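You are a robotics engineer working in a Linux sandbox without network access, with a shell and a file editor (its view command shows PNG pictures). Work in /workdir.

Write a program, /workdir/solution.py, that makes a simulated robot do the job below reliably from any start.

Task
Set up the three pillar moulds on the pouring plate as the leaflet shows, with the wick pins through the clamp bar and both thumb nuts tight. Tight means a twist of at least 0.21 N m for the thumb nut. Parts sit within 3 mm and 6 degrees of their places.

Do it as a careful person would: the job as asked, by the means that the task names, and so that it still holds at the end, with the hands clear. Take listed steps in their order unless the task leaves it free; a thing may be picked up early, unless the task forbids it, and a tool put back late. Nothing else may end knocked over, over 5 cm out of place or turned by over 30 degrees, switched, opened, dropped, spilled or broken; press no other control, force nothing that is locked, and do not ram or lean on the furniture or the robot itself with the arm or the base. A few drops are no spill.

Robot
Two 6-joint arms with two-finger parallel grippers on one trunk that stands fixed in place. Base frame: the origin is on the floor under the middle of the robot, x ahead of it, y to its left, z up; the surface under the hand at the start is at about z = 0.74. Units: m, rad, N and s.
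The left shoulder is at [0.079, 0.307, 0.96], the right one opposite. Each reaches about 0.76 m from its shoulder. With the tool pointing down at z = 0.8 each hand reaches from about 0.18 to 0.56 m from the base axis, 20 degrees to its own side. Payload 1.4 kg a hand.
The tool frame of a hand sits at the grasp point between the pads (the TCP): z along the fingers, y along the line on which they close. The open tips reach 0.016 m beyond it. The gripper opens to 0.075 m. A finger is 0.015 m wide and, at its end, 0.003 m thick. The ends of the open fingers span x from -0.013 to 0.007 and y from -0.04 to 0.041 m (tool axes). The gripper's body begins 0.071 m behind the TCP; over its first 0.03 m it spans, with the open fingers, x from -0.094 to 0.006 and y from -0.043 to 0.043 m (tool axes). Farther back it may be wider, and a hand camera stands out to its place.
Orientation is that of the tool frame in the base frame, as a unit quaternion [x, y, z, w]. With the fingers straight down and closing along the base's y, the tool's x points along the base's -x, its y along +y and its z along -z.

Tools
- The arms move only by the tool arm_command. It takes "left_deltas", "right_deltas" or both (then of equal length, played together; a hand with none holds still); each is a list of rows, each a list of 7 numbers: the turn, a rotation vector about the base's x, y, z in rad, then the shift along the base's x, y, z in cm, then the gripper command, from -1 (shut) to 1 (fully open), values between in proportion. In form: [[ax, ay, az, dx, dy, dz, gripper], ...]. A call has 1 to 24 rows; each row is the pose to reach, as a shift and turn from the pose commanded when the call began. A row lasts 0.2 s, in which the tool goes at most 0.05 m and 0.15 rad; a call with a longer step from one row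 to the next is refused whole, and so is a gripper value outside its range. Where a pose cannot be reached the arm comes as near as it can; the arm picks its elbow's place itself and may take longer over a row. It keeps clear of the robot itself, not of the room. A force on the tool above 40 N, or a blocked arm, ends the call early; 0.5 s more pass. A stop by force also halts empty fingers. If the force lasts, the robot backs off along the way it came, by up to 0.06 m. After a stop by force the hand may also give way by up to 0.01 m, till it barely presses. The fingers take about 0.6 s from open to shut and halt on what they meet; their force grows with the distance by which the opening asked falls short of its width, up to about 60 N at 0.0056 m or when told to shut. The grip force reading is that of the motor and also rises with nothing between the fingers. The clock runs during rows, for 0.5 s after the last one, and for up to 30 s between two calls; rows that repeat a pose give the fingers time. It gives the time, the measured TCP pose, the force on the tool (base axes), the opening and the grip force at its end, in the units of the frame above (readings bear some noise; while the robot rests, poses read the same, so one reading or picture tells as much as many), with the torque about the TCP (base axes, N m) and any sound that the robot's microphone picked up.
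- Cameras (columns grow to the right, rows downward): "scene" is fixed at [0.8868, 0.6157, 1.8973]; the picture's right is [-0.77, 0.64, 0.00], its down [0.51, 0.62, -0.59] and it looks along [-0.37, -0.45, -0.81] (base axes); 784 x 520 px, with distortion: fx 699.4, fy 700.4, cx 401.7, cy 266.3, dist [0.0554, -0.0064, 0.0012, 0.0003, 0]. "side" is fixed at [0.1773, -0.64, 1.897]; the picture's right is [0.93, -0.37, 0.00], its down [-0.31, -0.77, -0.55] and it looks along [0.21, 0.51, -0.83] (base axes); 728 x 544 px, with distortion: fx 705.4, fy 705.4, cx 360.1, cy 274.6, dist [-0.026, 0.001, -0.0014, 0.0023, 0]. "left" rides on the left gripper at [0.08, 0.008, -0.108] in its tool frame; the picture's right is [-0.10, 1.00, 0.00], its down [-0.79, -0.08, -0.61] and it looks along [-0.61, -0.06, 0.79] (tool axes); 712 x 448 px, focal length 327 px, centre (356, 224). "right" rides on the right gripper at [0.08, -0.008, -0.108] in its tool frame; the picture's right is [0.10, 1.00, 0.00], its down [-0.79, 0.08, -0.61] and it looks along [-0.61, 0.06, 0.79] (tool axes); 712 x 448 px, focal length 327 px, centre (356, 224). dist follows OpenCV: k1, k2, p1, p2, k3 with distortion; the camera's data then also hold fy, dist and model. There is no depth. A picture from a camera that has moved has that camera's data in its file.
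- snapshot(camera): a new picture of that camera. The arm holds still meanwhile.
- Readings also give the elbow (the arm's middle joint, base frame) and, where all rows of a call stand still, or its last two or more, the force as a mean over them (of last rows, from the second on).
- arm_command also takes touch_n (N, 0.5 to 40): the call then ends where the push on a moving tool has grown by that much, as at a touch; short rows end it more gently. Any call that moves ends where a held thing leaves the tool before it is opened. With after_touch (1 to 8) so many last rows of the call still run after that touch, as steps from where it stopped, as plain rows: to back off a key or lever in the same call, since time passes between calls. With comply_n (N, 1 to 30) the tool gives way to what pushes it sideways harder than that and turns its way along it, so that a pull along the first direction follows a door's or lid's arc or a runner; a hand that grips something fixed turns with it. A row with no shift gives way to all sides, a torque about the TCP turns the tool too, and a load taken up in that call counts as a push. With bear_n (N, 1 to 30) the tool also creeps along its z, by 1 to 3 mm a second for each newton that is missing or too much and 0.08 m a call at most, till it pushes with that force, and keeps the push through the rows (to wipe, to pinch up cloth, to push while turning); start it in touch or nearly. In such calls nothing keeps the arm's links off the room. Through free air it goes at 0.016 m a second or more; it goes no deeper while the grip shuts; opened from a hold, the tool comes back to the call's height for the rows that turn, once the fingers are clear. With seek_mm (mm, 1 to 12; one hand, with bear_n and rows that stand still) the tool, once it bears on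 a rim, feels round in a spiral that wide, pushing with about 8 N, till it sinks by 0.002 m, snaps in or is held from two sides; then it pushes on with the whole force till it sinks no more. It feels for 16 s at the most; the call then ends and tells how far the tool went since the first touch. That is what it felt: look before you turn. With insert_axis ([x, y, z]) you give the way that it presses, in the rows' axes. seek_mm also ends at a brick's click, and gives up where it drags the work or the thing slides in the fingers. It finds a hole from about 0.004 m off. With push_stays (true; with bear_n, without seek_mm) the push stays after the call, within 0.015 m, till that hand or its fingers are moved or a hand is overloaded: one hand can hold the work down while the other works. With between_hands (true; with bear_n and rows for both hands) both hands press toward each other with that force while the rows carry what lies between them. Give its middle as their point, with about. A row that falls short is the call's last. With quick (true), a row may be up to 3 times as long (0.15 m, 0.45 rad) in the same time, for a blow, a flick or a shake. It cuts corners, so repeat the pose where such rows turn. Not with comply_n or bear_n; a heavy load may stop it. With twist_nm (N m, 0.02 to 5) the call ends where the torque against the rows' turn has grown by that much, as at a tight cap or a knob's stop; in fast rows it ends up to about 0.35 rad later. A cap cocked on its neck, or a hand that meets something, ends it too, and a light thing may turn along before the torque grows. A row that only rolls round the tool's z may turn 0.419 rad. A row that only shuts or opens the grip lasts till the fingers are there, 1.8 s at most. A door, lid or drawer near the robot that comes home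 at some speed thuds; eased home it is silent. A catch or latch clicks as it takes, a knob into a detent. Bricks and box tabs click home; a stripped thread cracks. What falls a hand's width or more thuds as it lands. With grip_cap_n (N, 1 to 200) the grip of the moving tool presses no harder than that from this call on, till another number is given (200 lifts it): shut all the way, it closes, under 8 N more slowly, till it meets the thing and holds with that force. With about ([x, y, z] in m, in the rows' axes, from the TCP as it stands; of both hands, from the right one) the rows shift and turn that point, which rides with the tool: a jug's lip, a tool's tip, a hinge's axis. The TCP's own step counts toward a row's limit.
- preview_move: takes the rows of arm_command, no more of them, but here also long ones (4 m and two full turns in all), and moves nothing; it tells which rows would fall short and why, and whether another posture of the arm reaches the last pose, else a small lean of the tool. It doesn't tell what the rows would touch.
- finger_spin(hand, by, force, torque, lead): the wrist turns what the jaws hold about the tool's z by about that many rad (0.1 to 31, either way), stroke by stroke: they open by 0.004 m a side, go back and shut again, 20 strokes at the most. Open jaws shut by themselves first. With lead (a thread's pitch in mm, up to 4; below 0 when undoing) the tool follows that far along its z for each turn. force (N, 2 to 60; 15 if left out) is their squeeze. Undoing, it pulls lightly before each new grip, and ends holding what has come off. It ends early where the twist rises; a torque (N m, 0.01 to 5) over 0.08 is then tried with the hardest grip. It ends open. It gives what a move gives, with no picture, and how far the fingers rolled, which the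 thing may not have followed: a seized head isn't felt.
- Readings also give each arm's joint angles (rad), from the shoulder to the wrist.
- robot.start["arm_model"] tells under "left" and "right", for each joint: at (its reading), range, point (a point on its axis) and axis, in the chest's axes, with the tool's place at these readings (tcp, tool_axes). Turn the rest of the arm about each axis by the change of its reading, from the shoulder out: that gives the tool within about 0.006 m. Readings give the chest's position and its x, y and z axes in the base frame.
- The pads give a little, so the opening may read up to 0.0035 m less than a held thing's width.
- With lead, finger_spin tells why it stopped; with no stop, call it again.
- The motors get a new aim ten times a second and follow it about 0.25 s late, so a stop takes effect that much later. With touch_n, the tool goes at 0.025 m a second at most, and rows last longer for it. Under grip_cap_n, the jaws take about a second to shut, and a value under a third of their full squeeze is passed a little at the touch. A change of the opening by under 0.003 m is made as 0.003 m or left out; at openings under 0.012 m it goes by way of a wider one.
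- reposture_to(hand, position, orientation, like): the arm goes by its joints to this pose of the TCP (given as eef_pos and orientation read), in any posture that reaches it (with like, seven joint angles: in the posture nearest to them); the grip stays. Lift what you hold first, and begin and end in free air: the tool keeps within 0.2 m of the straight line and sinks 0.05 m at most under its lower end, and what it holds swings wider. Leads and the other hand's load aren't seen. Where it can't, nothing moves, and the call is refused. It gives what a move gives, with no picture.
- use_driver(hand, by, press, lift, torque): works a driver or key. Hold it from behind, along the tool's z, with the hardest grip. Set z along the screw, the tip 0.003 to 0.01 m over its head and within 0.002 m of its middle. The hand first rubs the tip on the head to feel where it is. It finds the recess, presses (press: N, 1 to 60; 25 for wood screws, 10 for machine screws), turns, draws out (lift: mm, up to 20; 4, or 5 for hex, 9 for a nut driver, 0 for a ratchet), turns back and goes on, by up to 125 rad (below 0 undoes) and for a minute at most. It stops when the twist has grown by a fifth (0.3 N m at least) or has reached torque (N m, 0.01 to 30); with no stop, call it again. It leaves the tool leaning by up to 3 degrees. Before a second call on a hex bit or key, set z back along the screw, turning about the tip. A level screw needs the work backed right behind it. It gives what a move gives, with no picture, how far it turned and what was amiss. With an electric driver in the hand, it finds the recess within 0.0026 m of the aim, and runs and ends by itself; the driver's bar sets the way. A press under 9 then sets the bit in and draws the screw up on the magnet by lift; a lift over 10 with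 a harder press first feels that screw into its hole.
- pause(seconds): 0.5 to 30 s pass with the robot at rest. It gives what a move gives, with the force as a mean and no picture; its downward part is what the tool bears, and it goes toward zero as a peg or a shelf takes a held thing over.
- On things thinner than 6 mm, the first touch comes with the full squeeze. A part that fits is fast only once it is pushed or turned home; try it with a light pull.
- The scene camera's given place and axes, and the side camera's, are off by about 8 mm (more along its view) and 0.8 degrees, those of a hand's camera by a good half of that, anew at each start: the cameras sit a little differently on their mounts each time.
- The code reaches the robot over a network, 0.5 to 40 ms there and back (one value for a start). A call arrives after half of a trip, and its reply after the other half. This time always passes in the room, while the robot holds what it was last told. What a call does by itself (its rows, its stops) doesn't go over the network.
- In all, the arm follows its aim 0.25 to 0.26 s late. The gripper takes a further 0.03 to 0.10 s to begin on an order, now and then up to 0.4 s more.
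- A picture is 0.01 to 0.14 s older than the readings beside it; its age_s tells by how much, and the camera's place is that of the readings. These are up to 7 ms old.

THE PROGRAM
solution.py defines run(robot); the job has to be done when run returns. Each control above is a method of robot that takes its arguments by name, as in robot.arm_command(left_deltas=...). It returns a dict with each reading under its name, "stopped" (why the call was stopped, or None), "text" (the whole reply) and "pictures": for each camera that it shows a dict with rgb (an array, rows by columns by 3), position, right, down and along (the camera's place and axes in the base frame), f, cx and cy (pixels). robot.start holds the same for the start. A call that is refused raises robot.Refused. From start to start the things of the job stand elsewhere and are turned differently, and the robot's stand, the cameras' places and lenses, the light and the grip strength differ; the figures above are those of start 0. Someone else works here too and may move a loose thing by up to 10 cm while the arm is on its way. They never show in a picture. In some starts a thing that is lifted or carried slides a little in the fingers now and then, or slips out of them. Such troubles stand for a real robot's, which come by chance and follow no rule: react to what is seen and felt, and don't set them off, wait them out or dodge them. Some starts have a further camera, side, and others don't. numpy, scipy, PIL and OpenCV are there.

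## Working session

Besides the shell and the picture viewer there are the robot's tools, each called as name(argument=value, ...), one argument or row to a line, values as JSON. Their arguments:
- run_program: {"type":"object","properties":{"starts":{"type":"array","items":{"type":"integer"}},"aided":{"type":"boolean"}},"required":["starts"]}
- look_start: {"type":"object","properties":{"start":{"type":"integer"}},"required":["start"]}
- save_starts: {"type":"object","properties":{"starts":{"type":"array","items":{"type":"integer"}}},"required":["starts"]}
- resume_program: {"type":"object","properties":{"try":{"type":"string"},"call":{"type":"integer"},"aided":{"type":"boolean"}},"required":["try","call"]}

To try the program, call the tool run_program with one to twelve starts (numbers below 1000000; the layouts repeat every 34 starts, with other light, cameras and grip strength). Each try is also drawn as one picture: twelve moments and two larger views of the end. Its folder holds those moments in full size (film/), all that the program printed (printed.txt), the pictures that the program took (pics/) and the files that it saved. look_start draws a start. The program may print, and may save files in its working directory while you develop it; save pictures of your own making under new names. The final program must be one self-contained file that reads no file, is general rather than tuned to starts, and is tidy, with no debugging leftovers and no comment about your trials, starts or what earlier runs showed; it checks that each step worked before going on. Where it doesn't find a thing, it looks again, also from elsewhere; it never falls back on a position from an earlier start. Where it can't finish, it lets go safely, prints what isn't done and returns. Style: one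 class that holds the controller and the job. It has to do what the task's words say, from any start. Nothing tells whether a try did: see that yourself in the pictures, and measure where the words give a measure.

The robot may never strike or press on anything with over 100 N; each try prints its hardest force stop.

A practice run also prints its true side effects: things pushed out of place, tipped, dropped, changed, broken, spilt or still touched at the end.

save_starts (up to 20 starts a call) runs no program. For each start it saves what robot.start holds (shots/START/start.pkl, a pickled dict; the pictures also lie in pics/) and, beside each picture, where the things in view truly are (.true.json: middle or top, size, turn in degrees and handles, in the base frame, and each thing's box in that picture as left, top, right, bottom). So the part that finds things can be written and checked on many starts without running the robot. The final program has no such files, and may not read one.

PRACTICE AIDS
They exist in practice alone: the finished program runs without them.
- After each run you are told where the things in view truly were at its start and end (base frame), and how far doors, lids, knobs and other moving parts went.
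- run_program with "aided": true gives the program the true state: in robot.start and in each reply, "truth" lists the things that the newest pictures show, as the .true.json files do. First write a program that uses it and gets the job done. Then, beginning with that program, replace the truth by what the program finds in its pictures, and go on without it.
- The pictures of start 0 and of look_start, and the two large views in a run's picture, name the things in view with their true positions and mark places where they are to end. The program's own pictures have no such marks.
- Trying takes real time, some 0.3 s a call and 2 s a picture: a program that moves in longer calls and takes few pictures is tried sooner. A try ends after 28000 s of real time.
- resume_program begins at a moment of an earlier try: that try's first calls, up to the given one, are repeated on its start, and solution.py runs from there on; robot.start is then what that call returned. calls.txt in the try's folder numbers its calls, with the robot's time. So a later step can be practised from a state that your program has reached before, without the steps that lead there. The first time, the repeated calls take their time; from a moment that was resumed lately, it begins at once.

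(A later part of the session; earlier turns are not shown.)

```bash
cd /workdir; wc -l src/*; cat src/a_head.py
```

```text
  268 src/a_head.py
  138 src/b_belief.py
  317 src/c_vision.py
  126 src/d_motion.py
   41 src/e_plan.py
  120 src/f_job.py
  104 src/z_dev.py
 1114 total
"""Sets up the pillar mould rack: seals, wick pins, tubes, clamp bar, collars and thumb nuts.

Lengths are in mm, angles in rad, poses are 4 x 4 matrices. The hand cameras measure each part by
fitting its edges. One Kalman filter holds the parts' poses together with the errors of the arms
and of the camera mounts, so every picture also calibrates the arm that took it.
"""
from functools import cache, partial
from types import SimpleNamespace as Record

import cv2
import numpy as np
from scipy.spatial import ConvexHull
from scipy.spatial.transform import Rotation

HANDS = ('left', 'right')
JOINTS = [0, 1, 3, 4, 5, 6]             # the six real joints among the seven readings
FRICTION = np.array([4, 8, 6, 4, 6, 4]) / 1000      # by how much each joint trails its command
STIFFNESS = np.array([80, 80, 80, 10, 10, 10])      # of the joints, in N m per rad
DEG = np.pi / 180
BOARD = 751.                            # the height of the work board
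OPEN = 75.
POCKETS = {'hexagon': (6, 26, -78), 'round': (0, 28, 0), 'square': (4, 24, 78)}   # sides, half width, place
STUDS = (-130, 130)
STUD_TOP = 142.5
NEEDED = {'plate': 1, 'wick pin': 3, 'clamp bar': 1, 'collar': 2, 'thumb nut': 2,
          **{f'{form} {part}': 1 for form in POCKETS for part in ('seal', 'tube')}}
FINGER_OUTLINE = np.array([[-36.9, .3, -28.5], [-14, -.7, -.1], [-5.7, -.7, 8.7], [-2.1, -.2, 14.6], [5.7, .1, 14.6],
                           [7.8, 1.7, 13.1], [8.8, 4.7, -8.9], [9.6, 6.7, -19.7], [9.2, 20.8, -52]])
GOOD = .5                               # the share of a part's edges that a picture has to show
HUES = {'round seal': 178, 'hexagon seal': 27, 'square seal': 340, 'clamp bar': 18, 'thumb nut': 43}
TRUNK = np.array([[1, 0, 0, 130], [0, 0, 1, 900.]])
LEAFLET = np.array([[0, -1, 0, -145], [0, 0, 1, 290.]])      # the space behind the plate, in the plate's frame
BACK = 70.                              # how far the hand stands back from a part to look at it
PAD = np.array([2.3, 0, 11])             # the point of the tool frame that is put on a part's axis


def pose(place=(0, 0, 0), turn=None, yaw=0.):
    T = twist([*place, 0, 0, yaw])
    if turn is not None:
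        T[:3, :3] = turn
    return T


def twist(x):
    """The pose, or poses, for rows of a shift and a rotation vector."""
    x = np.array(x, float)
    T = np.tile(np.eye(4), x.shape[:-1] + (1, 1))
    T[..., :3, :3] = Rotation.from_rotvec(x[..., 3:]).as_matrix()
    T[..., :3, 3] = x[..., :3]
    return T


def inv(T):
    return np.linalg.inv(T)


def put(T, points):
    return points @ np.swapaxes(T[..., :3, :3], -1, -2) + T[..., None, :3, 3]


def shifted(T, by):
    return pose(by) @ T


def gap(A, B):
    """The shift and the rotation vector that lead from pose A to pose B, in the outer frame's axes."""
    turn = Rotation.from_matrix(B[..., :3, :3] @ np.swapaxes(A[..., :3, :3], -1, -2))
    return np.concatenate([B[..., :3, 3] - A[..., :3, 3], turn.as_rotvec()], -1)


def moved(T, by):
    """The inverse of gap: T shifted and turned about its own origin."""
    return pose(T[:3, 3] + by[:3], Rotation.from_rotvec(by[3:]).as_matrix() @ T[:3, :3])


def skew(v):
    return np.array([[0, -v[2], v[1]], [v[2], 0, -v[0]], [-v[1], v[0], 0]])


def adjoint(T):
    R = T[:3, :3]
    return np.block([[R, skew(T[:3, 3]) @ R], [np.zeros((3, 3)), R]])


def spread(across, up, tilt, turn):
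    """A pose covariance from standard deviations in mm and degrees."""
    return np.diag(np.square([across, across, up, tilt * DEG, tilt * DEG, turn * DEG]))


def pointing(tilt, yaw):
    """The tool's orientation with the fingers tilted from straight down toward the heading yaw."""
    return Rotation.from_euler('ZY', [yaw, np.pi - tilt]).as_matrix()


def grip(shape, tilt, along=0.):
    """The tool's pose in the frame of a part that it holds, with the fingers closing along the part's y."""
    T = pose([along, 0, 0], pointing(tilt, 0)) @ pose(-PAD)
    return shifted(T, [0, 0, shape.tips - put(T, gripper(0).cloud[:8])[:, 2].min()])


def alike(shape):
    """The turns that leave a part as it is."""
    count = shape.sides or 24
    return twist(np.outer(np.arange(count) * 2 * np.pi / count, np.eye(6)[5]))


def heading(T):
    return np.arctan2(T[1, 0], T[0, 0])


def flats(sides):
    angle = (np.arange(sides or 24) + (sides == 6) / 2) * 2 * np.pi / (sides or 24)
    return np.c_[np.cos(angle), np.sin(angle)]


def corners(sides, half, x):
    N, h = flats(sides), np.resize(half, sides)
    return np.array([np.linalg.solve(N[[i - 1, i]], h[[i - 1, i]]) for i in range(sides)]) + [x, 0]


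def line(a, b, step):
    """Samples of an edge: rows of a point, the edge's direction and the length that the sample stands for."""
    a, b = np.array(a, float), np.array(b, float)
    length = np.linalg.norm(b - a)
    n = max(2, int(length / step))
    return np.c_[a + (np.arange(n)[:, None] + .5) / n * (b - a), np.tile([*(b - a) / length, length / n], (n, 1))]


def ring(sides, half, z, x=0, step=2.):
    if sides:
        C = np.c_[corners(sides, half, x), np.full(sides, z)]
        return np.vstack([line(C[i - 1], C[i], step) for i in range(sides)])
    n = max(12, int(2 * np.pi * half / step))
    c, s = np.cos(np.arange(n) * 2 * np.pi / n), np.sin(np.arange(n) * 2 * np.pi / n)
    return np.c_[x + half * c, half * s, np.full(n, z), -s, c, 0 * c, np.full(n, 2 * np.pi * half / n)]


def prism(sides, half, z0, z1, x=0):
    """The faces of an upright prism: rows of the outward normal and the offset."""
    N = flats(sides)
    return np.vstack([np.c_[N, np.zeros(len(N)), np.resize(half, len(N)) + N[:, 0] * x], [0, 0, 1, z1], [0, 0, -1, -z0]])


def model(rings, walls, solids, soft=False, **facts):
    """A part's look and bulk. Its origin is the middle of its underside.

    rings: level edges (sides, half width, z, x), walls: (sides, half width, z0, z1, x),
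    solids: a wall's numbers and the half width and floor of a hole in it, or None.
    """
    edges = [ring(*r, step=2. if np.max(r[1]) < 100 else 5.) for r in rings]
    edges += [line([*c, z0], [*c, z1], 2.) for sides, half, z0, z1, x in walls if sides for c in corners(sides, half, x)]
    bodies = [(prism(*s[:5]), s[5] and prism(s[0], s[5][0], s[5][1], s[3] + 1, s[4])) for s in solids]
    cloud = np.vstack([ring(sides, half, z, x, 9.)[::6 if np.max(half) < 5 else 1, :3] for sides, half, z0, z1, x, _ in solids
                       for z in np.linspace(z0, z1, 2 + int((z1 - z0) / (5 if np.max(half) < 5 else 20)))])
    middle = (cloud.min(0) + cloud.max(0)) / 2
    return Record(edges=np.vstack(edges), rods=[w[1:] for w in walls if not w[0]], bodies=bodies, cloud=cloud,
                  feet=np.array([[x, 0, 0.] for x in np.array([-1, 1]) * (cloud[:, 0].max() if facts['sides'] else 0)]),
                  soft=soft, middle=middle, radius=np.linalg.norm(cloud - middle, axis=1).max(), **facts)


def kit():
    """The models of the parts.

    sides: symmetry (0 is round), width: across the grip, tips: the fingertips' height in the grip,
    tone: points that show the part's colour.
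    """
    parts = {}
    rings, walls = [(4, (149.6, 44.6), .5, 0), (4, (149.6, 44.6), 11.6, 0)], []
    solids = [(4, (150, 45), 0, 12, 0, None)]
    for form, (n, a, x) in POCKETS.items():
        rim, boss = a + .45 + 3.15 * (np.cos(np.pi / n) if n else 1), a - 5.9
        rings += [(n, rim, 12, x), (n, rim, 16.9, x), (n, a + .45, 15.5, x), (n, a + .45, 12, x)]
        solids += [(n, rim, 12, 15.5, x, (a + .45, 0)), (n, rim, 15.5, 17, x, (a + 1.8, 0))]
        parts[form + ' seal'] = model(
            [(n, half, z, 0) for half, z in ((a, .8), (a, 11.7), (boss, 12), (boss, 18.4), (boss - 1.5, 20), (13.65, 20),
                                             (12.45, 18.8), (12.45, 12))],
            [(n, a, .8, 11.7, 0), (n, boss, 12, 18.4, 0)],
            [(n, a, .8, 11.7, 0, None), (n, boss, 11.7, 18.4, 0, (12.45, 12)), (n, boss - 1.5, 18.4, 20, 0, (13.65, 12))],
            sides=n, width=2 * boss, tips=12.6, soft=True, tone=ring(n, a - 3, 12)[:, :3])
        parts[form + ' tube'] = model(
            [(n, a - 3, 0, 0), (n, a - 3, 85, 0), (n, a - 5.5, 84.8, 0)], [(n, a - 3, 0, 85, 0)],
            [(n, a - 3, 0, 85, 0, (a - 5.5, -1))], sides=n, width=2 * a - 6, tips=54, tone=ring(n, a - 3, 60)[:, :3])
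    for x in STUDS:
        rings += [(0, 3.9, 12, x), (0, 2.9, STUD_TOP, x)]
        walls += [(0, 3.95, 12, 140, x)]
        solids += [(0, 4, 12, 140.5, x, None), (0, 2.9, 140.5, STUD_TOP, x, None)]
    parts['plate'] = model(rings, walls, solids, sides=1, width=63.2, tips=12.8, tone=line([-145, 38, 12], [145, 38, 12], 9)[:, :3])
    parts['wick pin'] = model([(0, 11.8, .2, 0), (0, 12, 4.4, 0)], [(0, 1.5, 4.4, 107, 0)],
                              [(0, 12, 0, 4.4, 0, None), (0, 1.5, 4.4, 108, 0, None)],
                              sides=0, width=3, tips=42, tone=ring(0, 7, 4.4)[:, :3])
    parts['clamp bar'] = model(
        [(4, (150, 11), 0, 0), (4, (150, 11), 12, 0)] + [(0, 4.55, 12, x) for x in STUDS]
        + [(0, 2.8, 12, x) for _, _, x in POCKETS.values()], [(4, (150, 11), 0, 12, 0)], [(4, (150, 11), 0, 12, 0, None)],
        sides=2, width=22, tips=2, tone=line([-145, 7, 12], [145, 7, 12], 9)[:, :3])
    parts['collar'] = model([(0, 11, .2, 0), (0, 11, 9, 0), (0, 4.4, 8.1, 0)], [(0, 11, 0, 9, 0)],
                            [(0, 11, 0, 8.1, 0, (4.4, -1)), (0, 11, 8.1, 9, 0, (5.5, -1))],
                            sides=0, width=22, tips=1.5, tone=ring(0, 8, 9)[:, :3])
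    parts['thumb nut'] = model([(0, 14.7, 4, 0), (0, 14.7, 14, 0), (0, 13.7, 15.1, 0), (0, 4.3, 15, 0), (0, 9.3, 0, 0)],
                               [(0, 14.7, 4, 14, 0)],
                               [(0, 9.3, 0, 4, 0, None), (0, 14.7, 4, 14, 0, None), (0, 13.7, 14, 15, 0, None)],
                               sides=0, width=29, tips=3, tone=ring(0, 9, 15)[:, :3])
    return parts


def squeezed(shape, ratio):
    """The model of a soft part that the fingers have narrowed along its y."""
    def narrow(faces):
        faces = faces / [1, ratio, 1, 1]
        return faces / np.linalg.norm(faces[:, :3], axis=1)[:, None]

    edges = shape.edges * [1, ratio, 1, 1, ratio, 1, 1]
    edges[:, 3:6] /= np.linalg.norm(edges[:, 3:6], axis=1)[:, None]
    bodies = [(narrow(body), None if hole is None else narrow(hole)) for body, hole in shape.bodies]
    return Record(**{**vars(shape), 'edges': edges, 'rods': [], 'bodies': bodies})


@cache
def gripper(opening):
    """The hand in its tool frame as convex bodies: the fingers, the body, the wrist and the camera."""
    def slab(*rows):
        return [(x, y, z) for z, x0, x1, y0, y1 in rows for x in (x0, x1) for y in (y0, y1)]

    knee = (-19, -32, 10, 0, 8)
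    finger = [slab((14.6, -2.2, 5.8, 0, 2.5), (11, -5, 8, 0, 3.3), knee),
              slab(knee, (-42, -60, 10, 0, 18), (-54, -95, 10, 0, 24), (-71, -95, 10, 0, 25))]
    pieces = [(np.array(p) + [0, opening / 2, 0]) * [1, side, 1] for side in (-1, 1) for p in finger]
    pieces += [slab((-62, -94, 7, -43, 43), (-110, -94, 7, -43, 43)), slab((-110, -80, -8, -36, 36), (-205, -80, -8, -36, 36)),
               slab((-105, 0, 70, -12, 12), (-128, 0, 70, -12, 12)),
               slab((-97, 90, 91, -22, 22), (-118, 66, 109, -22, 22), (-139, 84, 85, -22, 22))]
    faces = [np.unique(ConvexHull(p).equations.round(6), axis=0) * [1, 1, 1, -1] for p in pieces]
    edges = np.vstack([line(*(FINGER_OUTLINE[i:i + 2] + [0, opening / 2, 0]) * [1, side, 1], 2.)
                       for side in (-1, 1) for i in range(len(FINGER_OUTLINE) - 1)])
    return Record(faces=faces, bodies=[(f + [0, 0, 0, 1.2], None) for f in faces[:5]], cloud=np.vstack(pieces), edges=edges,
                  rods=[], middle=np.array([-40., 0, -45]), radius=120.)


def apart(bodies, points):
    """The least distance of the points from any of the convex bodies."""
    faces = np.vstack(bodies)
    starts = np.cumsum([0] + [len(body) for body in bodies[:-1]])
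    return np.maximum.reduceat(points @ faces[:, :3].T - faces[:, 3], starts, axis=1).min()


def carried(T, faces):
    """The faces of a body that has been moved to the pose T."""
    normals = faces[:, :3] @ T[:3, :3].T
    return np.c_[normals, faces[:, 3] + normals @ T[:3, 3]]


def crossing(faces, grow, points, eye):
    """The stretch of each line of sight, from its point (0) to the eye (1), that lies inside a convex body."""
    a = points @ faces[:, :3].T - faces[:, 3] - grow
    d = faces[:, :3] @ eye - faces[:, 3] - grow - a
    t = -a / np.where(np.abs(d) < 1e-9, 1e-9, d)
    return np.where(d <= -1e-9, t, 0).max(1), np.where(d > -1e-9, t, 1).min(1)


def hidden(shape, points, eye):
    result = np.zeros(len(points), bool)
    for body, hole in shape.bodies:
        enter, leave = crossing(body, -.3, points, eye)
        hit = leave > enter
        if hole is not None and hit.any():
            first, last = crossing(hole, .3, points[hit], eye)
            hit[hit] = (first > enter[hit] + 1e-6) | (last < leave[hit] - 1e-6)
        result |= hit
    return result
```

```bash
cd /workdir; cat src/b_belief.py src/c_vision.py
```

```text
class MouldRack:
    """The controller and the job."""

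    def __init__(self, robot):
        self.robot, self.reply = robot, robot.start
        self.kit = kit()
        self.P = np.zeros((0, 0))
        self.nodes, self.things = [], []
        self.arms = {hand: self.make_arm(hand) for hand in HANDS}
        self.plate = self.site = None
        self.dice = np.random.default_rng(0)

    # ---- The filter: a tree of uncertain poses ----

    def add_node(self, T, parent, covariance, **facts):
        n = len(self.P)
        self.P = np.pad(self.P, (0, 6))
        self.P[n:, n:] = covariance
        self.nodes.append(Record(T=T, parent=parent, block=slice(n, n + 6), **facts))
        return self.nodes[-1]

    def add_thing(self, name, T):
        self.things.append(self.add_node(T, None, self.resting(30, 20), name=name, shape=self.kit[name], placed=False))
        return self.things[-1]

    @staticmethod
    def resting(across, turn):
        return spread(across, .15, .1, turn)

    def reset(self, node, T, parent, covariance):
        """Forgets what was known of a node and gives it a pose relative to a parent."""
        node.T, node.parent = T, parent
        self.P[node.block] = self.P[:, node.block] = 0
        self.P[node.block, node.block] = covariance

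    def locate(self, node):
        """A node's pose in the base frame, and how it changes in its own axes with the filter's state."""
        J = np.zeros((6, len(self.P)))
        if node is None:
            return np.eye(4), J
        T, J = self.locate(node.parent)
        if hasattr(node, 'hand'):
            arm = self.arms[node.hand]
            F, rates = self.forward(arm, arm.q + arm.offset.T)
            link = inv(arm.foot) @ F
            T, J = T @ link, adjoint(inv(link)) @ J
            J[:, arm.offset.block] = np.kron(np.eye(2), F[:3, :3].T) @ rates
        J = adjoint(inv(node.T)) @ J
        J[:, node.block] += np.eye(6)
        return T @ node.T, J

    def where(self, node):
        return self.locate(node)[0]

    def correct(self, G, H, pull):
        """A Kalman update by a measurement of G x with information H and information vector pull."""
        K = self.P @ G.T @ inv(np.eye(6) + H @ G @ self.P @ G.T)
        x = K @ pull
        self.P -= K @ H @ G @ self.P
        self.P = (self.P + self.P.T) / 2
        for node in self.nodes:
            node.T = node.T + x[node.block] if node.T.ndim == 1 else node.T @ twist(x[node.block])

    # ---- The arms ----

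    def make_arm(self, hand):
        spec, chest = self.reply['arm_model'][hand], 1000 * np.array(self.reply['chest position'])
        points = 1000 * np.array(spec['point'])[JOINTS] + chest
        axes = np.array(spec['axis'])[JOINTS]
        axes /= np.linalg.norm(axes, axis=1)[:, None]
        screws = np.zeros((6, 4, 4))
        for K, axis, point in zip(screws, axes, points):
            K[:3, :3], K[:3, 3] = skew(axis), np.cross(point, axis)
        tool = pose(1000 * np.array(spec['tcp']) + chest, Rotation.from_matrix(np.transpose(spec['tool_axes'])).as_matrix())
        arm = Record(hand=hand, points=points, axes=axes, screws=screws, zero=np.array(spec['at'])[JOINTS], zero_tool=tool,
                     limits=np.array(spec['range'])[JOINTS].T, foot=pose(points[0]), grip=OPEN, load=None,
                     mounted=False, sag=np.zeros(6), friction=FRICTION.copy())
        arm.limits[0, 2] = .4       # the elbow never comes straight
        self.read(arm)
        arm.aim = arm.seen_at = arm.reading
        picture = self.reply['pictures'][hand]
        camera = pose(1000 * np.array(picture['position']), Rotation.from_matrix(
            np.c_[picture['right'], picture['down'], picture['along']]).as_matrix())
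        arm.offset = self.add_node(np.zeros(6), None, np.diag(np.square([.7, .8, .8, 1.8, 1.8, 1.8])) * DEG ** 2)
        arm.base = self.add_node(arm.foot, None, spread(6, 4, .5, .5))
        arm.tool = self.add_node(np.eye(4), arm.base, spread(.5, .5, .12, .12), hand=hand)
        arm.camera = self.add_node(inv(arm.reading) @ camera, arm.tool, spread(4, 6, .6, .4))
        return arm

    def other(self, arm):
        return self.arms[HANDS[arm.hand == 'left']]

    def read(self, arm):
        r, hand = self.reply, arm.hand
        arm.reading = pose(1000 * np.array(r[hand + '_eef_pos']), Rotation.from_quat(r[hand + '_orientation']).as_matrix())
        arm.q = self.backward(arm, arm.reading, np.array(r[hand + '_joint angles'])[JOINTS], arm.limits + [[-1], [1]], 2)[0]
        arm.opening = 1000 * r[hand + '_width']

    @staticmethod
    def forward(arm, q):
        """The tool's pose for joint angles q, and its rates of shift and turn for each joint."""
        T, points, axes = np.tile(np.eye(4), q.shape[:-1] + (1, 1)), [], []
        for i, K in enumerate(arm.screws):
            points.append(T[..., :3, :3] @ arm.points[i] + T[..., :3, 3])
            axes.append(T[..., :3, :3] @ arm.axes[i])
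            angle = (q[..., i] - arm.zero[i])[..., None, None]
            T = T @ (np.eye(4) + np.sin(angle) * K + (1 - np.cos(angle)) * (K @ K))
        T = T @ arm.zero_tool
        points, axes = np.stack(points, -2), np.stack(axes, -2)
        return T, np.swapaxes(np.concatenate([np.cross(axes, T[..., None, :3, 3] - points), axes], -1), -1, -2)

    def backward(self, arm, T, q, limits, rounds):
        """Joint angles for poses T, from the guess q on, and by how much they miss."""
        weight = np.array([1, 1, 1, 200, 200, 200.])
        for _ in range(rounds):
            F, rates = self.forward(arm, q)
            J = rates * weight[:, None]
            step = np.linalg.solve(np.swapaxes(J, -1, -2) @ J + 10 * np.eye(6),
                                   np.swapaxes(J, -1, -2) @ (gap(F, T) * weight)[..., None])[..., 0]
            q = np.clip(q + step / np.maximum(1, np.abs(step).max(-1, keepdims=True) / .5), *limits)
        return q, np.linalg.norm(gap(self.forward(arm, q)[0], T) * weight, axis=-1)

    def true_pose(self, arm, q):
        """Where the tool truly is at joint readings q."""
        return arm.base.T @ inv(arm.foot) @ self.forward(arm, q + arm.offset.T)[0] @ arm.tool.T

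    def joints_for(self, arm, T, guess=None):
        """The joint readings at which the tool truly is at T, and by how much they miss."""
        T = arm.foot @ inv(arm.base.T) @ T @ inv(arm.tool.T)
        rounds = 6
        if guess is None:
            out = T[..., :2, 3] - arm.points[0, :2]
            guess = [0, .4, 1.5, .8, 1.57, 0] + np.arctan2(out[..., 1:], out[..., :1]) * np.eye(6)[0] * arm.axes[0, 2]
            rounds = 14
        q, miss = self.backward(arm, T, guess + arm.offset.T, arm.limits + arm.offset.T + [[.02], [-.02]], rounds)
        return q - arm.offset.T, miss

    # ---- Seeing ----

    def view(self, arm, picture):
        """Prepares a hand camera's picture. The small error of the arm's model is partly new in each."""
        keep = .7 * np.exp(-np.linalg.norm(gap(arm.seen_at, arm.reading) * [1, 1, 1, 200, 200, 200]) / 50)
        block = arm.tool.block
        arm.tool.T = twist(keep * gap(np.eye(4), arm.tool.T))
        self.P[block] *= keep
        self.P[:, block] *= keep
        self.P[block, block] += (1 - keep ** 2) * spread(.5, .5, .12, .12)
        arm.seen_at = arm.reading
        image = cv2.GaussianBlur(picture['rgb'].astype(np.float32), (0, 0), .5)
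        return Record(arm=arm, image=image, f=picture['f'], centre=np.array([picture['cx'], picture['cy']]) - .5,
                      hand=gripper(round(arm.opening) + (arm.load is not None)), grain=None)

    @staticmethod
    def pixels(view, points):
        return view.f * points[..., :2] / np.maximum(points[..., 2:], 1) + view.centre

    @staticmethod
    def inside(view, uv):
        return ((uv > 3) & (uv < np.array(view.image.shape[1::-1]) - 4)).all(-1)

    def blockers(self, view, thing=None):
        """What may hide a thing: shapes with their poses in the camera's frame."""
        back = inv(self.where(view.arm.camera))
        other = self.other(view.arm)
        return [(t.shape, back @ self.where(t)) for t in self.things if t is not thing] + [
            (view.hand, inv(view.arm.camera.T)), (gripper(round(other.opening)), back @ self.where(other.tool))]

    def outline(self, view, shape, blockers, T):
        """The visible edge samples of a shape at pose T in the camera's frame, and which share of it they are."""
        eye, edges = inv(T)[:3, 3], [shape.edges]
        for radius, z0, z1, x in shape.rods:
            out = eye[:2] - [x, 0]
            if np.linalg.norm(out) > 1.05 * radius:
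                for angle in np.arctan2(out[1], out[0]) + np.array([-1, 1]) * np.arccos(radius / np.linalg.norm(out)):
                    foot = [x + radius * np.cos(angle), radius * np.sin(angle)]
                    edges.append(line([*foot, z0], [*foot, z1], 3.))
        edges = np.vstack(edges)
        if shape is not view.hand:
            edges = edges[~hidden(shape, edges[:, :3], eye)]
        points = put(T, edges[:, :3])
        shown = (points[:, 2] > 20) & self.inside(view, self.pixels(view, points))
        rays = points / np.linalg.norm(points, axis=1)[:, None]
        for other, U in blockers:
            middle = put(U, other.middle)[0]
            near = shown & (np.linalg.norm(np.cross(rays, middle), axis=1) < other.radius + 3)
            if near.any():
                shown[near] = ~hidden(other, put(inv(U), points[near]), inv(U)[:3, 3])
        edges, points = edges[shown], points[shown]
        along = 10 * (self.pixels(view, points + .1 * edges[:, 3:6] @ T[:3, :3].T) - self.pixels(view, points))
        scale = np.linalg.norm(along, axis=1) + 1e-9
        return Record(points=edges[:, :3], normals=along[:, ::-1] * [-1, 1] / scale[:, None],
                      weights=np.minimum(scale * edges[:, 6] / 3, 1), share=shown.mean() if len(shown) else 0)

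    def slopes(self, view, edge, T):
        """How each sample moves across its edge in the picture as the shape moves in its own axes."""
        points = put(T, edge.points)
        across = view.f / points[:, 2:] * np.c_[edge.normals, -(edge.normals * points[:, :2]).sum(1) / points[:, 2]]
        across = across @ T[:3, :3]
        return self.pixels(view, points), np.c_[across, np.cross(edge.points, across)]

    @staticmethod
    def steps(view, uv, normals, reach):
        """Colour steps along each sample's normal: their distances and how clear they are."""
        offsets = np.arange(-reach - 1, reach + 1.1, .5)
        grid = uv[:, None] + offsets[:, None] * normals[:, None]
        lines = [cv2.remap(view.image, (grid + k * normals[:, None, ::-1] * [1, -1]).astype(np.float32), None,
                           cv2.INTER_CUBIC, borderMode=cv2.BORDER_REPLICATE) for k in (-1, 0, 1)]
        profile = sum(lines) / 3
        slope = np.linalg.norm(profile[:, 2:] - profile[:, :-2], axis=2)
        a, b, c = slope[:, :-2], slope[:, 1:-1], slope[:, 2:]
        askew = np.linalg.norm(lines[2] - lines[0], axis=2)[:, 2:-2] / 2
        clear = np.where((b > a) & (b >= c) & (b > 4), b ** 2 / (b ** 2 + 10 ** 2 + 6 * askew ** 2), 0)
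        best = np.argsort(-clear, 1)[:, :5]
        places = offsets[2:-2] + .25 * (a - c) / np.minimum(a - 2 * b + c, -1e-6)
        return np.take_along_axis(places, best, 1), np.take_along_axis(clear, best, 1)

    def fit(self, view, trace, T, S, x):
        """Draws an outline onto the picture's edges, from T moved by x on, with S as the prior covariance of x."""
        result = Record(score=0., x=x, size=0., share=0.)
        for widths in ((2.5, 2.5, 2, 1.6, 1.3), (1.2, 1, .8, .7, .7, .7)):
            U = T @ twist(x)
            edge = trace(U)
            if edge.weights.sum() < 6:
                return result
            start = self.pixels(view, put(U, edge.points))
            places, clear = self.steps(view, start, edge.normals, int(3 * widths[0]))
            for width in widths:
                uv, J = self.slopes(view, edge, T @ twist(x))
                off = places - ((uv - start) * edge.normals).sum(1)[:, None]
                match = clear * np.exp(-.5 * (off / width) ** 2)
                total = match.sum(1)
                weights = edge.weights * total / (total + .3)
                H = J.T @ (J * weights[:, None]) / (1.3 * width) ** 2
                pull = J.T @ (edge.weights * (match * off).sum(1) / (total + .3)) / (1.3 * width) ** 2 + H @ x
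                x = S @ np.linalg.solve(np.eye(6) + H @ S, pull)
        return Record(score=weights.sum() / edge.weights.sum(), x=x, H=H, pull=pull, size=edge.weights.sum(), share=edge.share)

    def rate(self, view, edge, poses):
        """How well the grain of the picture runs along an outline at each of many poses."""
        if view.grain is None:
            gx, gy = (cv2.Sobel(view.image, cv2.CV_32F, dx, 1 - dx) / 8 for dx in (1, 0))
            xx, xy, yy = (gx * gx).sum(2), (gx * gy).sum(2), (gy * gy).sum(2)
            view.grain = cv2.GaussianBlur(np.dstack([xx - yy, 2 * xy]) / (xx + yy + 8 ** 2)[..., None], (0, 0), 1.8)
        some = slice(None, None, 1 + len(edge.points) // 90)
        nx, ny = edge.normals[some].T
        grain = cv2.remap(view.grain, self.pixels(view, put(poses, edge.points[some])).astype(np.float32), None, cv2.INTER_LINEAR)
        return (grain[..., 0] * (nx * nx - ny * ny) + grain[..., 1] * 2 * nx * ny) @ edge.weights[some] / edge.weights[some].sum()

    def doubt(self, view, edge, T, S):
        """By how many pixels an outline may be off."""
        J = self.slopes(view, edge, T)[1]
        return np.sqrt(np.einsum('ij,jk,ik->i', J, S, J).mean()) if edge.weights.sum() > 6 else 0

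    def hunt(self, view, trace, T, S):
        """The best fit of an outline whose pose is T give or take S; trace gives the outline for a pose."""
        edge = trace(T)
        starts, doubt = [np.zeros(6)], self.doubt(view, edge, T, S)
        if doubt > 2.2:
            J = self.slopes(view, edge, T)[1]
            values, vectors = np.linalg.eigh(S)
            root = vectors * np.sqrt(np.maximum(values, 0))
            X = 1.3 * self.dice.standard_normal((int(min(300 * doubt, 8000)), 6)) @ root.T
            for jitter in (.3, .15, .07):
                elite = X[np.argsort(-self.rate(view, edge, T @ twist(X)))[:40]]
                X = np.vstack([elite, np.repeat(elite, 25, 0) + jitter * self.dice.standard_normal((1000, 6)) @ root.T])
            for x in X[np.argsort(-self.rate(view, edge, T @ twist(X)))[:300]]:
                if len(starts) < 4 and all(np.std(J @ (x - s)) > 2 for s in starts):
                    starts.append(x)
        return max((self.fit(view, trace, T, S, x) for x in starts), key=lambda f: f.score)

    def expect(self, view, node):
        """A node's pose in the camera's frame, how that changes with the state, and its covariance."""
        (W, J), (C, JC) = self.locate(node), self.locate(view.arm.camera)
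        G = J - adjoint(inv(W) @ C) @ JC
        return inv(C) @ W, G, G @ self.P @ G.T

    def accept(self, G, found, bias):
        """Feeds a fit to the filter, allowing for a bias, in mm, that all its edges share."""
        soften = inv(np.eye(6) + found.H @ spread(bias, bias, bias / 2, bias / 2))
        self.correct(G, soften @ found.H, soften @ found.pull)

    def see_fingers(self, view):
        """Measures from the open fingers how the camera sits on its mount."""
        camera = view.arm.camera
        T = inv(camera.T)
        G = np.zeros((6, len(self.P)))
        G[:, camera.block] = -adjoint(camera.T)
        found = self.hunt(view, partial(self.outline, view, view.hand, []), T, G @ self.P @ G.T)
        if found.score > .55:
            self.accept(G, found, .5)
        return found.score > .55

    def measure(self, view, thing, slack):
        """Fits one thing to the picture. Returns the score, or None where too little of it shows.

        slack: how far the thing may have been shifted without the filter's knowledge.
        """
        T, G, S = self.expect(view, thing)
        trace = partial(self.outline, view, thing.shape, self.blockers(view, thing))
        found = self.hunt(view, trace, T, S + slack)
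        if found.size < 15 or found.share < (.25 if thing.shape.radius < 100 else .05):
            return None
        if found.score > GOOD:
            blur = inv(found.H + 1e-6 * np.eye(6)) + spread(.3, .3, .2, .2)
            if found.x @ np.linalg.solve(S + blur, found.x) > 14:
                self.P[thing.block, thing.block] += 4 * slack
            self.accept(G, found, np.linalg.norm(T[:3, 3]) / 1500)
        return found.score

    def align(self, view, things):
        """Where the camera's own pose is in doubt, fits all standing things as one."""
        T, G, S = self.expect(view, things[0])
        members = [(t.shape, self.blockers(view, t), inv(self.where(things[0])) @ self.where(t)) for t in things]

        def trace(U):
            edges = [self.outline(view, shape, [(s, U @ inv(T) @ B) for s, B in blockers[:-2]] + blockers[-2:], U @ link)
                     for shape, blockers, link in members]
            return Record(points=np.vstack([put(link, e.points) for e, (_, _, link) in zip(edges, members)]), share=1.,
                          normals=np.vstack([e.normals for e in edges]), weights=np.concatenate([e.weights for e in edges]))

        if self.doubt(view, trace(T), T, S) > 3:
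            found = self.hunt(view, trace, T, S)
            if found.score < GOOD - .08 or found.size < 60:
                return False
            self.accept(G, found, .7)
        return True

    def slack(self, thing):
        """How far a thing may have shifted since the last picture: on the board, or between the fingers."""
        if thing.parent is None or thing.parent is self.plate:
            return self.resting(1, 1)
        A = adjoint(inv(thing.T) @ pose(PAD))
        return A @ np.diag(np.square([1, .2, 1, .2 * DEG, 1.5 * DEG, .3 * DEG])) @ A.T

    def study(self, view):
        """Measures every thing that is near enough to the camera, the most prominent first."""
        eye = self.where(view.arm.camera)[:3, 3]
        for thing in self.things:
            thing.score, thing.distance = None, np.linalg.norm(self.where(thing)[:3, 3] - eye)
        near = sorted((t for t in self.things if t.distance < 330 + 2 * t.shape.radius), key=lambda t: t.distance / t.shape.radius)
        standing = [t for t in near if t.parent is None or t.parent is self.plate]
        view.aligned = not standing or self.align(view, standing)
        if view.aligned:
            for thing in near:
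                thing.score = self.measure(view, thing, self.slack(thing))

    def tinted(self, view, name, T):
        """Whether the picture has a part's colour where the part would be."""
        uv = self.pixels(view, put(T, self.kit[name].tone))
        uv = uv[self.inside(view, uv)].astype(int)
        if not len(uv):
            return False
        hue, saturation, _ = cv2.cvtColor(np.median(view.image[uv[:, 1], uv[:, 0]], 0)[None, None] / 255, cv2.COLOR_RGB2HSV)[0, 0]
        if name not in HUES:
            return saturation < .45
        return saturation > .3 and abs((hue - HUES[name] + 180) % 360 - 180) < 22

    def look(self, arm):
        view = self.view(arm, self.robot.snapshot(camera=arm.hand)['pictures'][arm.hand])
        if not arm.mounted and arm.opening > OPEN - 2:
            arm.mounted = self.see_fingers(view)
        self.study(view)
        return view

    # ---- Finding ----

    def scan(self, view, name, spots, yaws):
        """Fits of a kind of part that stands upright within 30 mm of one of the spots."""
        shape, blockers = self.kit[name], self.blockers(view)
        camera, J = self.locate(view.arm.camera)
        back, grid, leads = inv(camera), np.mgrid[-30:31:3, -30:31:3, :1].reshape(3, -1).T, []
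        for spot in spots:
            for yaw in yaws:
                W = pose(spot, yaw=yaw)
                edge = self.outline(view, shape, blockers[-2:], back @ W)
                if edge.share < .3 or edge.weights.sum() < 12:
                    break
                poses = np.tile(W, (len(grid), 1, 1))
                poses[:, :3, 3] += grid
                rates = np.where(self.vacant(poses[:, :3, 3]), self.rate(view, edge, back @ poses), -1)
                leads.append((rates.max(), poses[rates.argmax()]))
        finds, tried = [], []
        for _, W in sorted(leads, key=lambda lead: -lead[0])[:40]:
            near = sum(np.linalg.norm(W[:3, 3] - other) < 15 for other in tried)
            if len(tried) < 8 and near < 2 and self.tinted(view, name, back @ W):
                tried.append(W[:3, 3])
                G = adjoint(inv(back @ W)) @ J
                S = self.resting(2.5, np.ptp(yaws[:2]) / DEG / 2) + G @ self.P @ G.T * np.outer(*2 * [[0, 0, 1, 1, 1, 0]])
                fit = self.hunt(view, partial(self.outline, view, shape, blockers), back @ W, S)
                if fit.score > GOOD and fit.share > .5 and fit.size > 12:
                    finds.append(Record(name=name, fit=fit, seen=back @ W @ twist(fit.x)))
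        return finds

    def vacant(self, points, margin=8):
        """Whether points lie clear of the known things' footprints."""
        free = np.ones(len(points), bool)
        for thing in self.things:
            if thing.parent is None:
                faces = carried(self.where(thing), max((body for body, _ in thing.shape.bodies), key=lambda b: b[:-2, 3].sum() / len(b)))
                free &= (points @ faces[:-2, :3].T - faces[:-2, 3]).max(1) > margin
        return free

    def missing(self):
        return [name for name, count in NEEDED.items() if sum(t.name == name for t in self.things) < count]

    def adopt(self, view, finds):
        """Takes the best of the fits as the things that are missing."""
        for find in sorted(finds, key=lambda f: -f.fit.score):
            W = self.where(view.arm.camera) @ find.seen
            if find.name in self.missing() and self.vacant(W[None, :3, 3])[0]:
                T, G, _ = self.expect(view, self.add_thing(find.name, pose([*W[:2, 3], BOARD], yaw=heading(W))))
                find.fit.pull = find.fit.H @ gap(np.eye(4), inv(T) @ find.seen)
                self.accept(G, find.fit, .4)

    def peer(self, point, hands=HANDS):
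        """Looks at a point of the board from above all things, with the hand that gets there best."""
        options = []
        for arm in (self.arms[hand] for hand in hands):
            out = np.arctan2(*(point - arm.points[0])[1::-1])
            for tilt in np.arange(0, 51, 10) * DEG:
                poses = np.array([pose(point, pointing(tilt, out + turn)) @ pose([10, 0, -200 / np.cos(tilt)]) for turn in (-.5, 0, .5)])
                options += [(cost + 2 * tilt, arm, T) for cost, T in zip(self.strain(arm, poses), poses) if cost < np.inf]
        for _, arm, T in sorted(options, key=lambda option: option[0])[:4]:
            arm.grip = OPEN
            if self.reach(arm, T):
                return self.look(arm)
        return None

    def find_plate(self):
        yaws = np.r_[-102:-77:3, 78:103:3] * DEG
        for x, y in ((460, 170), (460, 30), (460, 310), (580, 170), (380, 170), (580, 30), (580, 310)):
            view = self.peer(np.array([x, y, BOARD]), HANDS[:1])
            if view:
                spots = np.mgrid[-60:121:60, -120:121:60, :1].reshape(3, -1).T + [x, y, BOARD]
                self.adopt(view, self.scan(view, 'plate', spots, yaws))
            for thing in self.things:
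                if thing.name == 'plate':
                    return thing
        raise RuntimeError('the pouring plate is not to be seen')

    def find(self, near):
        """Searches the board for the loose parts that are missing, from the point near outward."""
        points = put(self.site, np.array([(x, y, 0) for y in (-120, 0) for x in (-270, -140, 0, 140, 270)], float))
        tiles = put(self.site, np.mgrid[-390:391:60, -240:121:60, :1].reshape(3, -1).T)
        for point in [near, *sorted(points, key=lambda p: np.linalg.norm(p - near))]:
            view = self.missing() and self.peer(np.r_[point[:2], BOARD])
            if view and view.aligned:
                spots, finds = [np.r_[t[:2], BOARD] for t in tiles if np.linalg.norm((t - point)[:2]) < 170], []
                for name in self.missing():
                    sides = self.kit[name].sides
                    count = 45 if name == 'clamp bar' else 24 // sides if sides else 1
                    finds += self.scan(view, name, spots, heading(self.site) + np.arange(count) * 2 * np.pi / max(sides, 1) / count)
                self.adopt(view, finds)
        return not self.missing()
```

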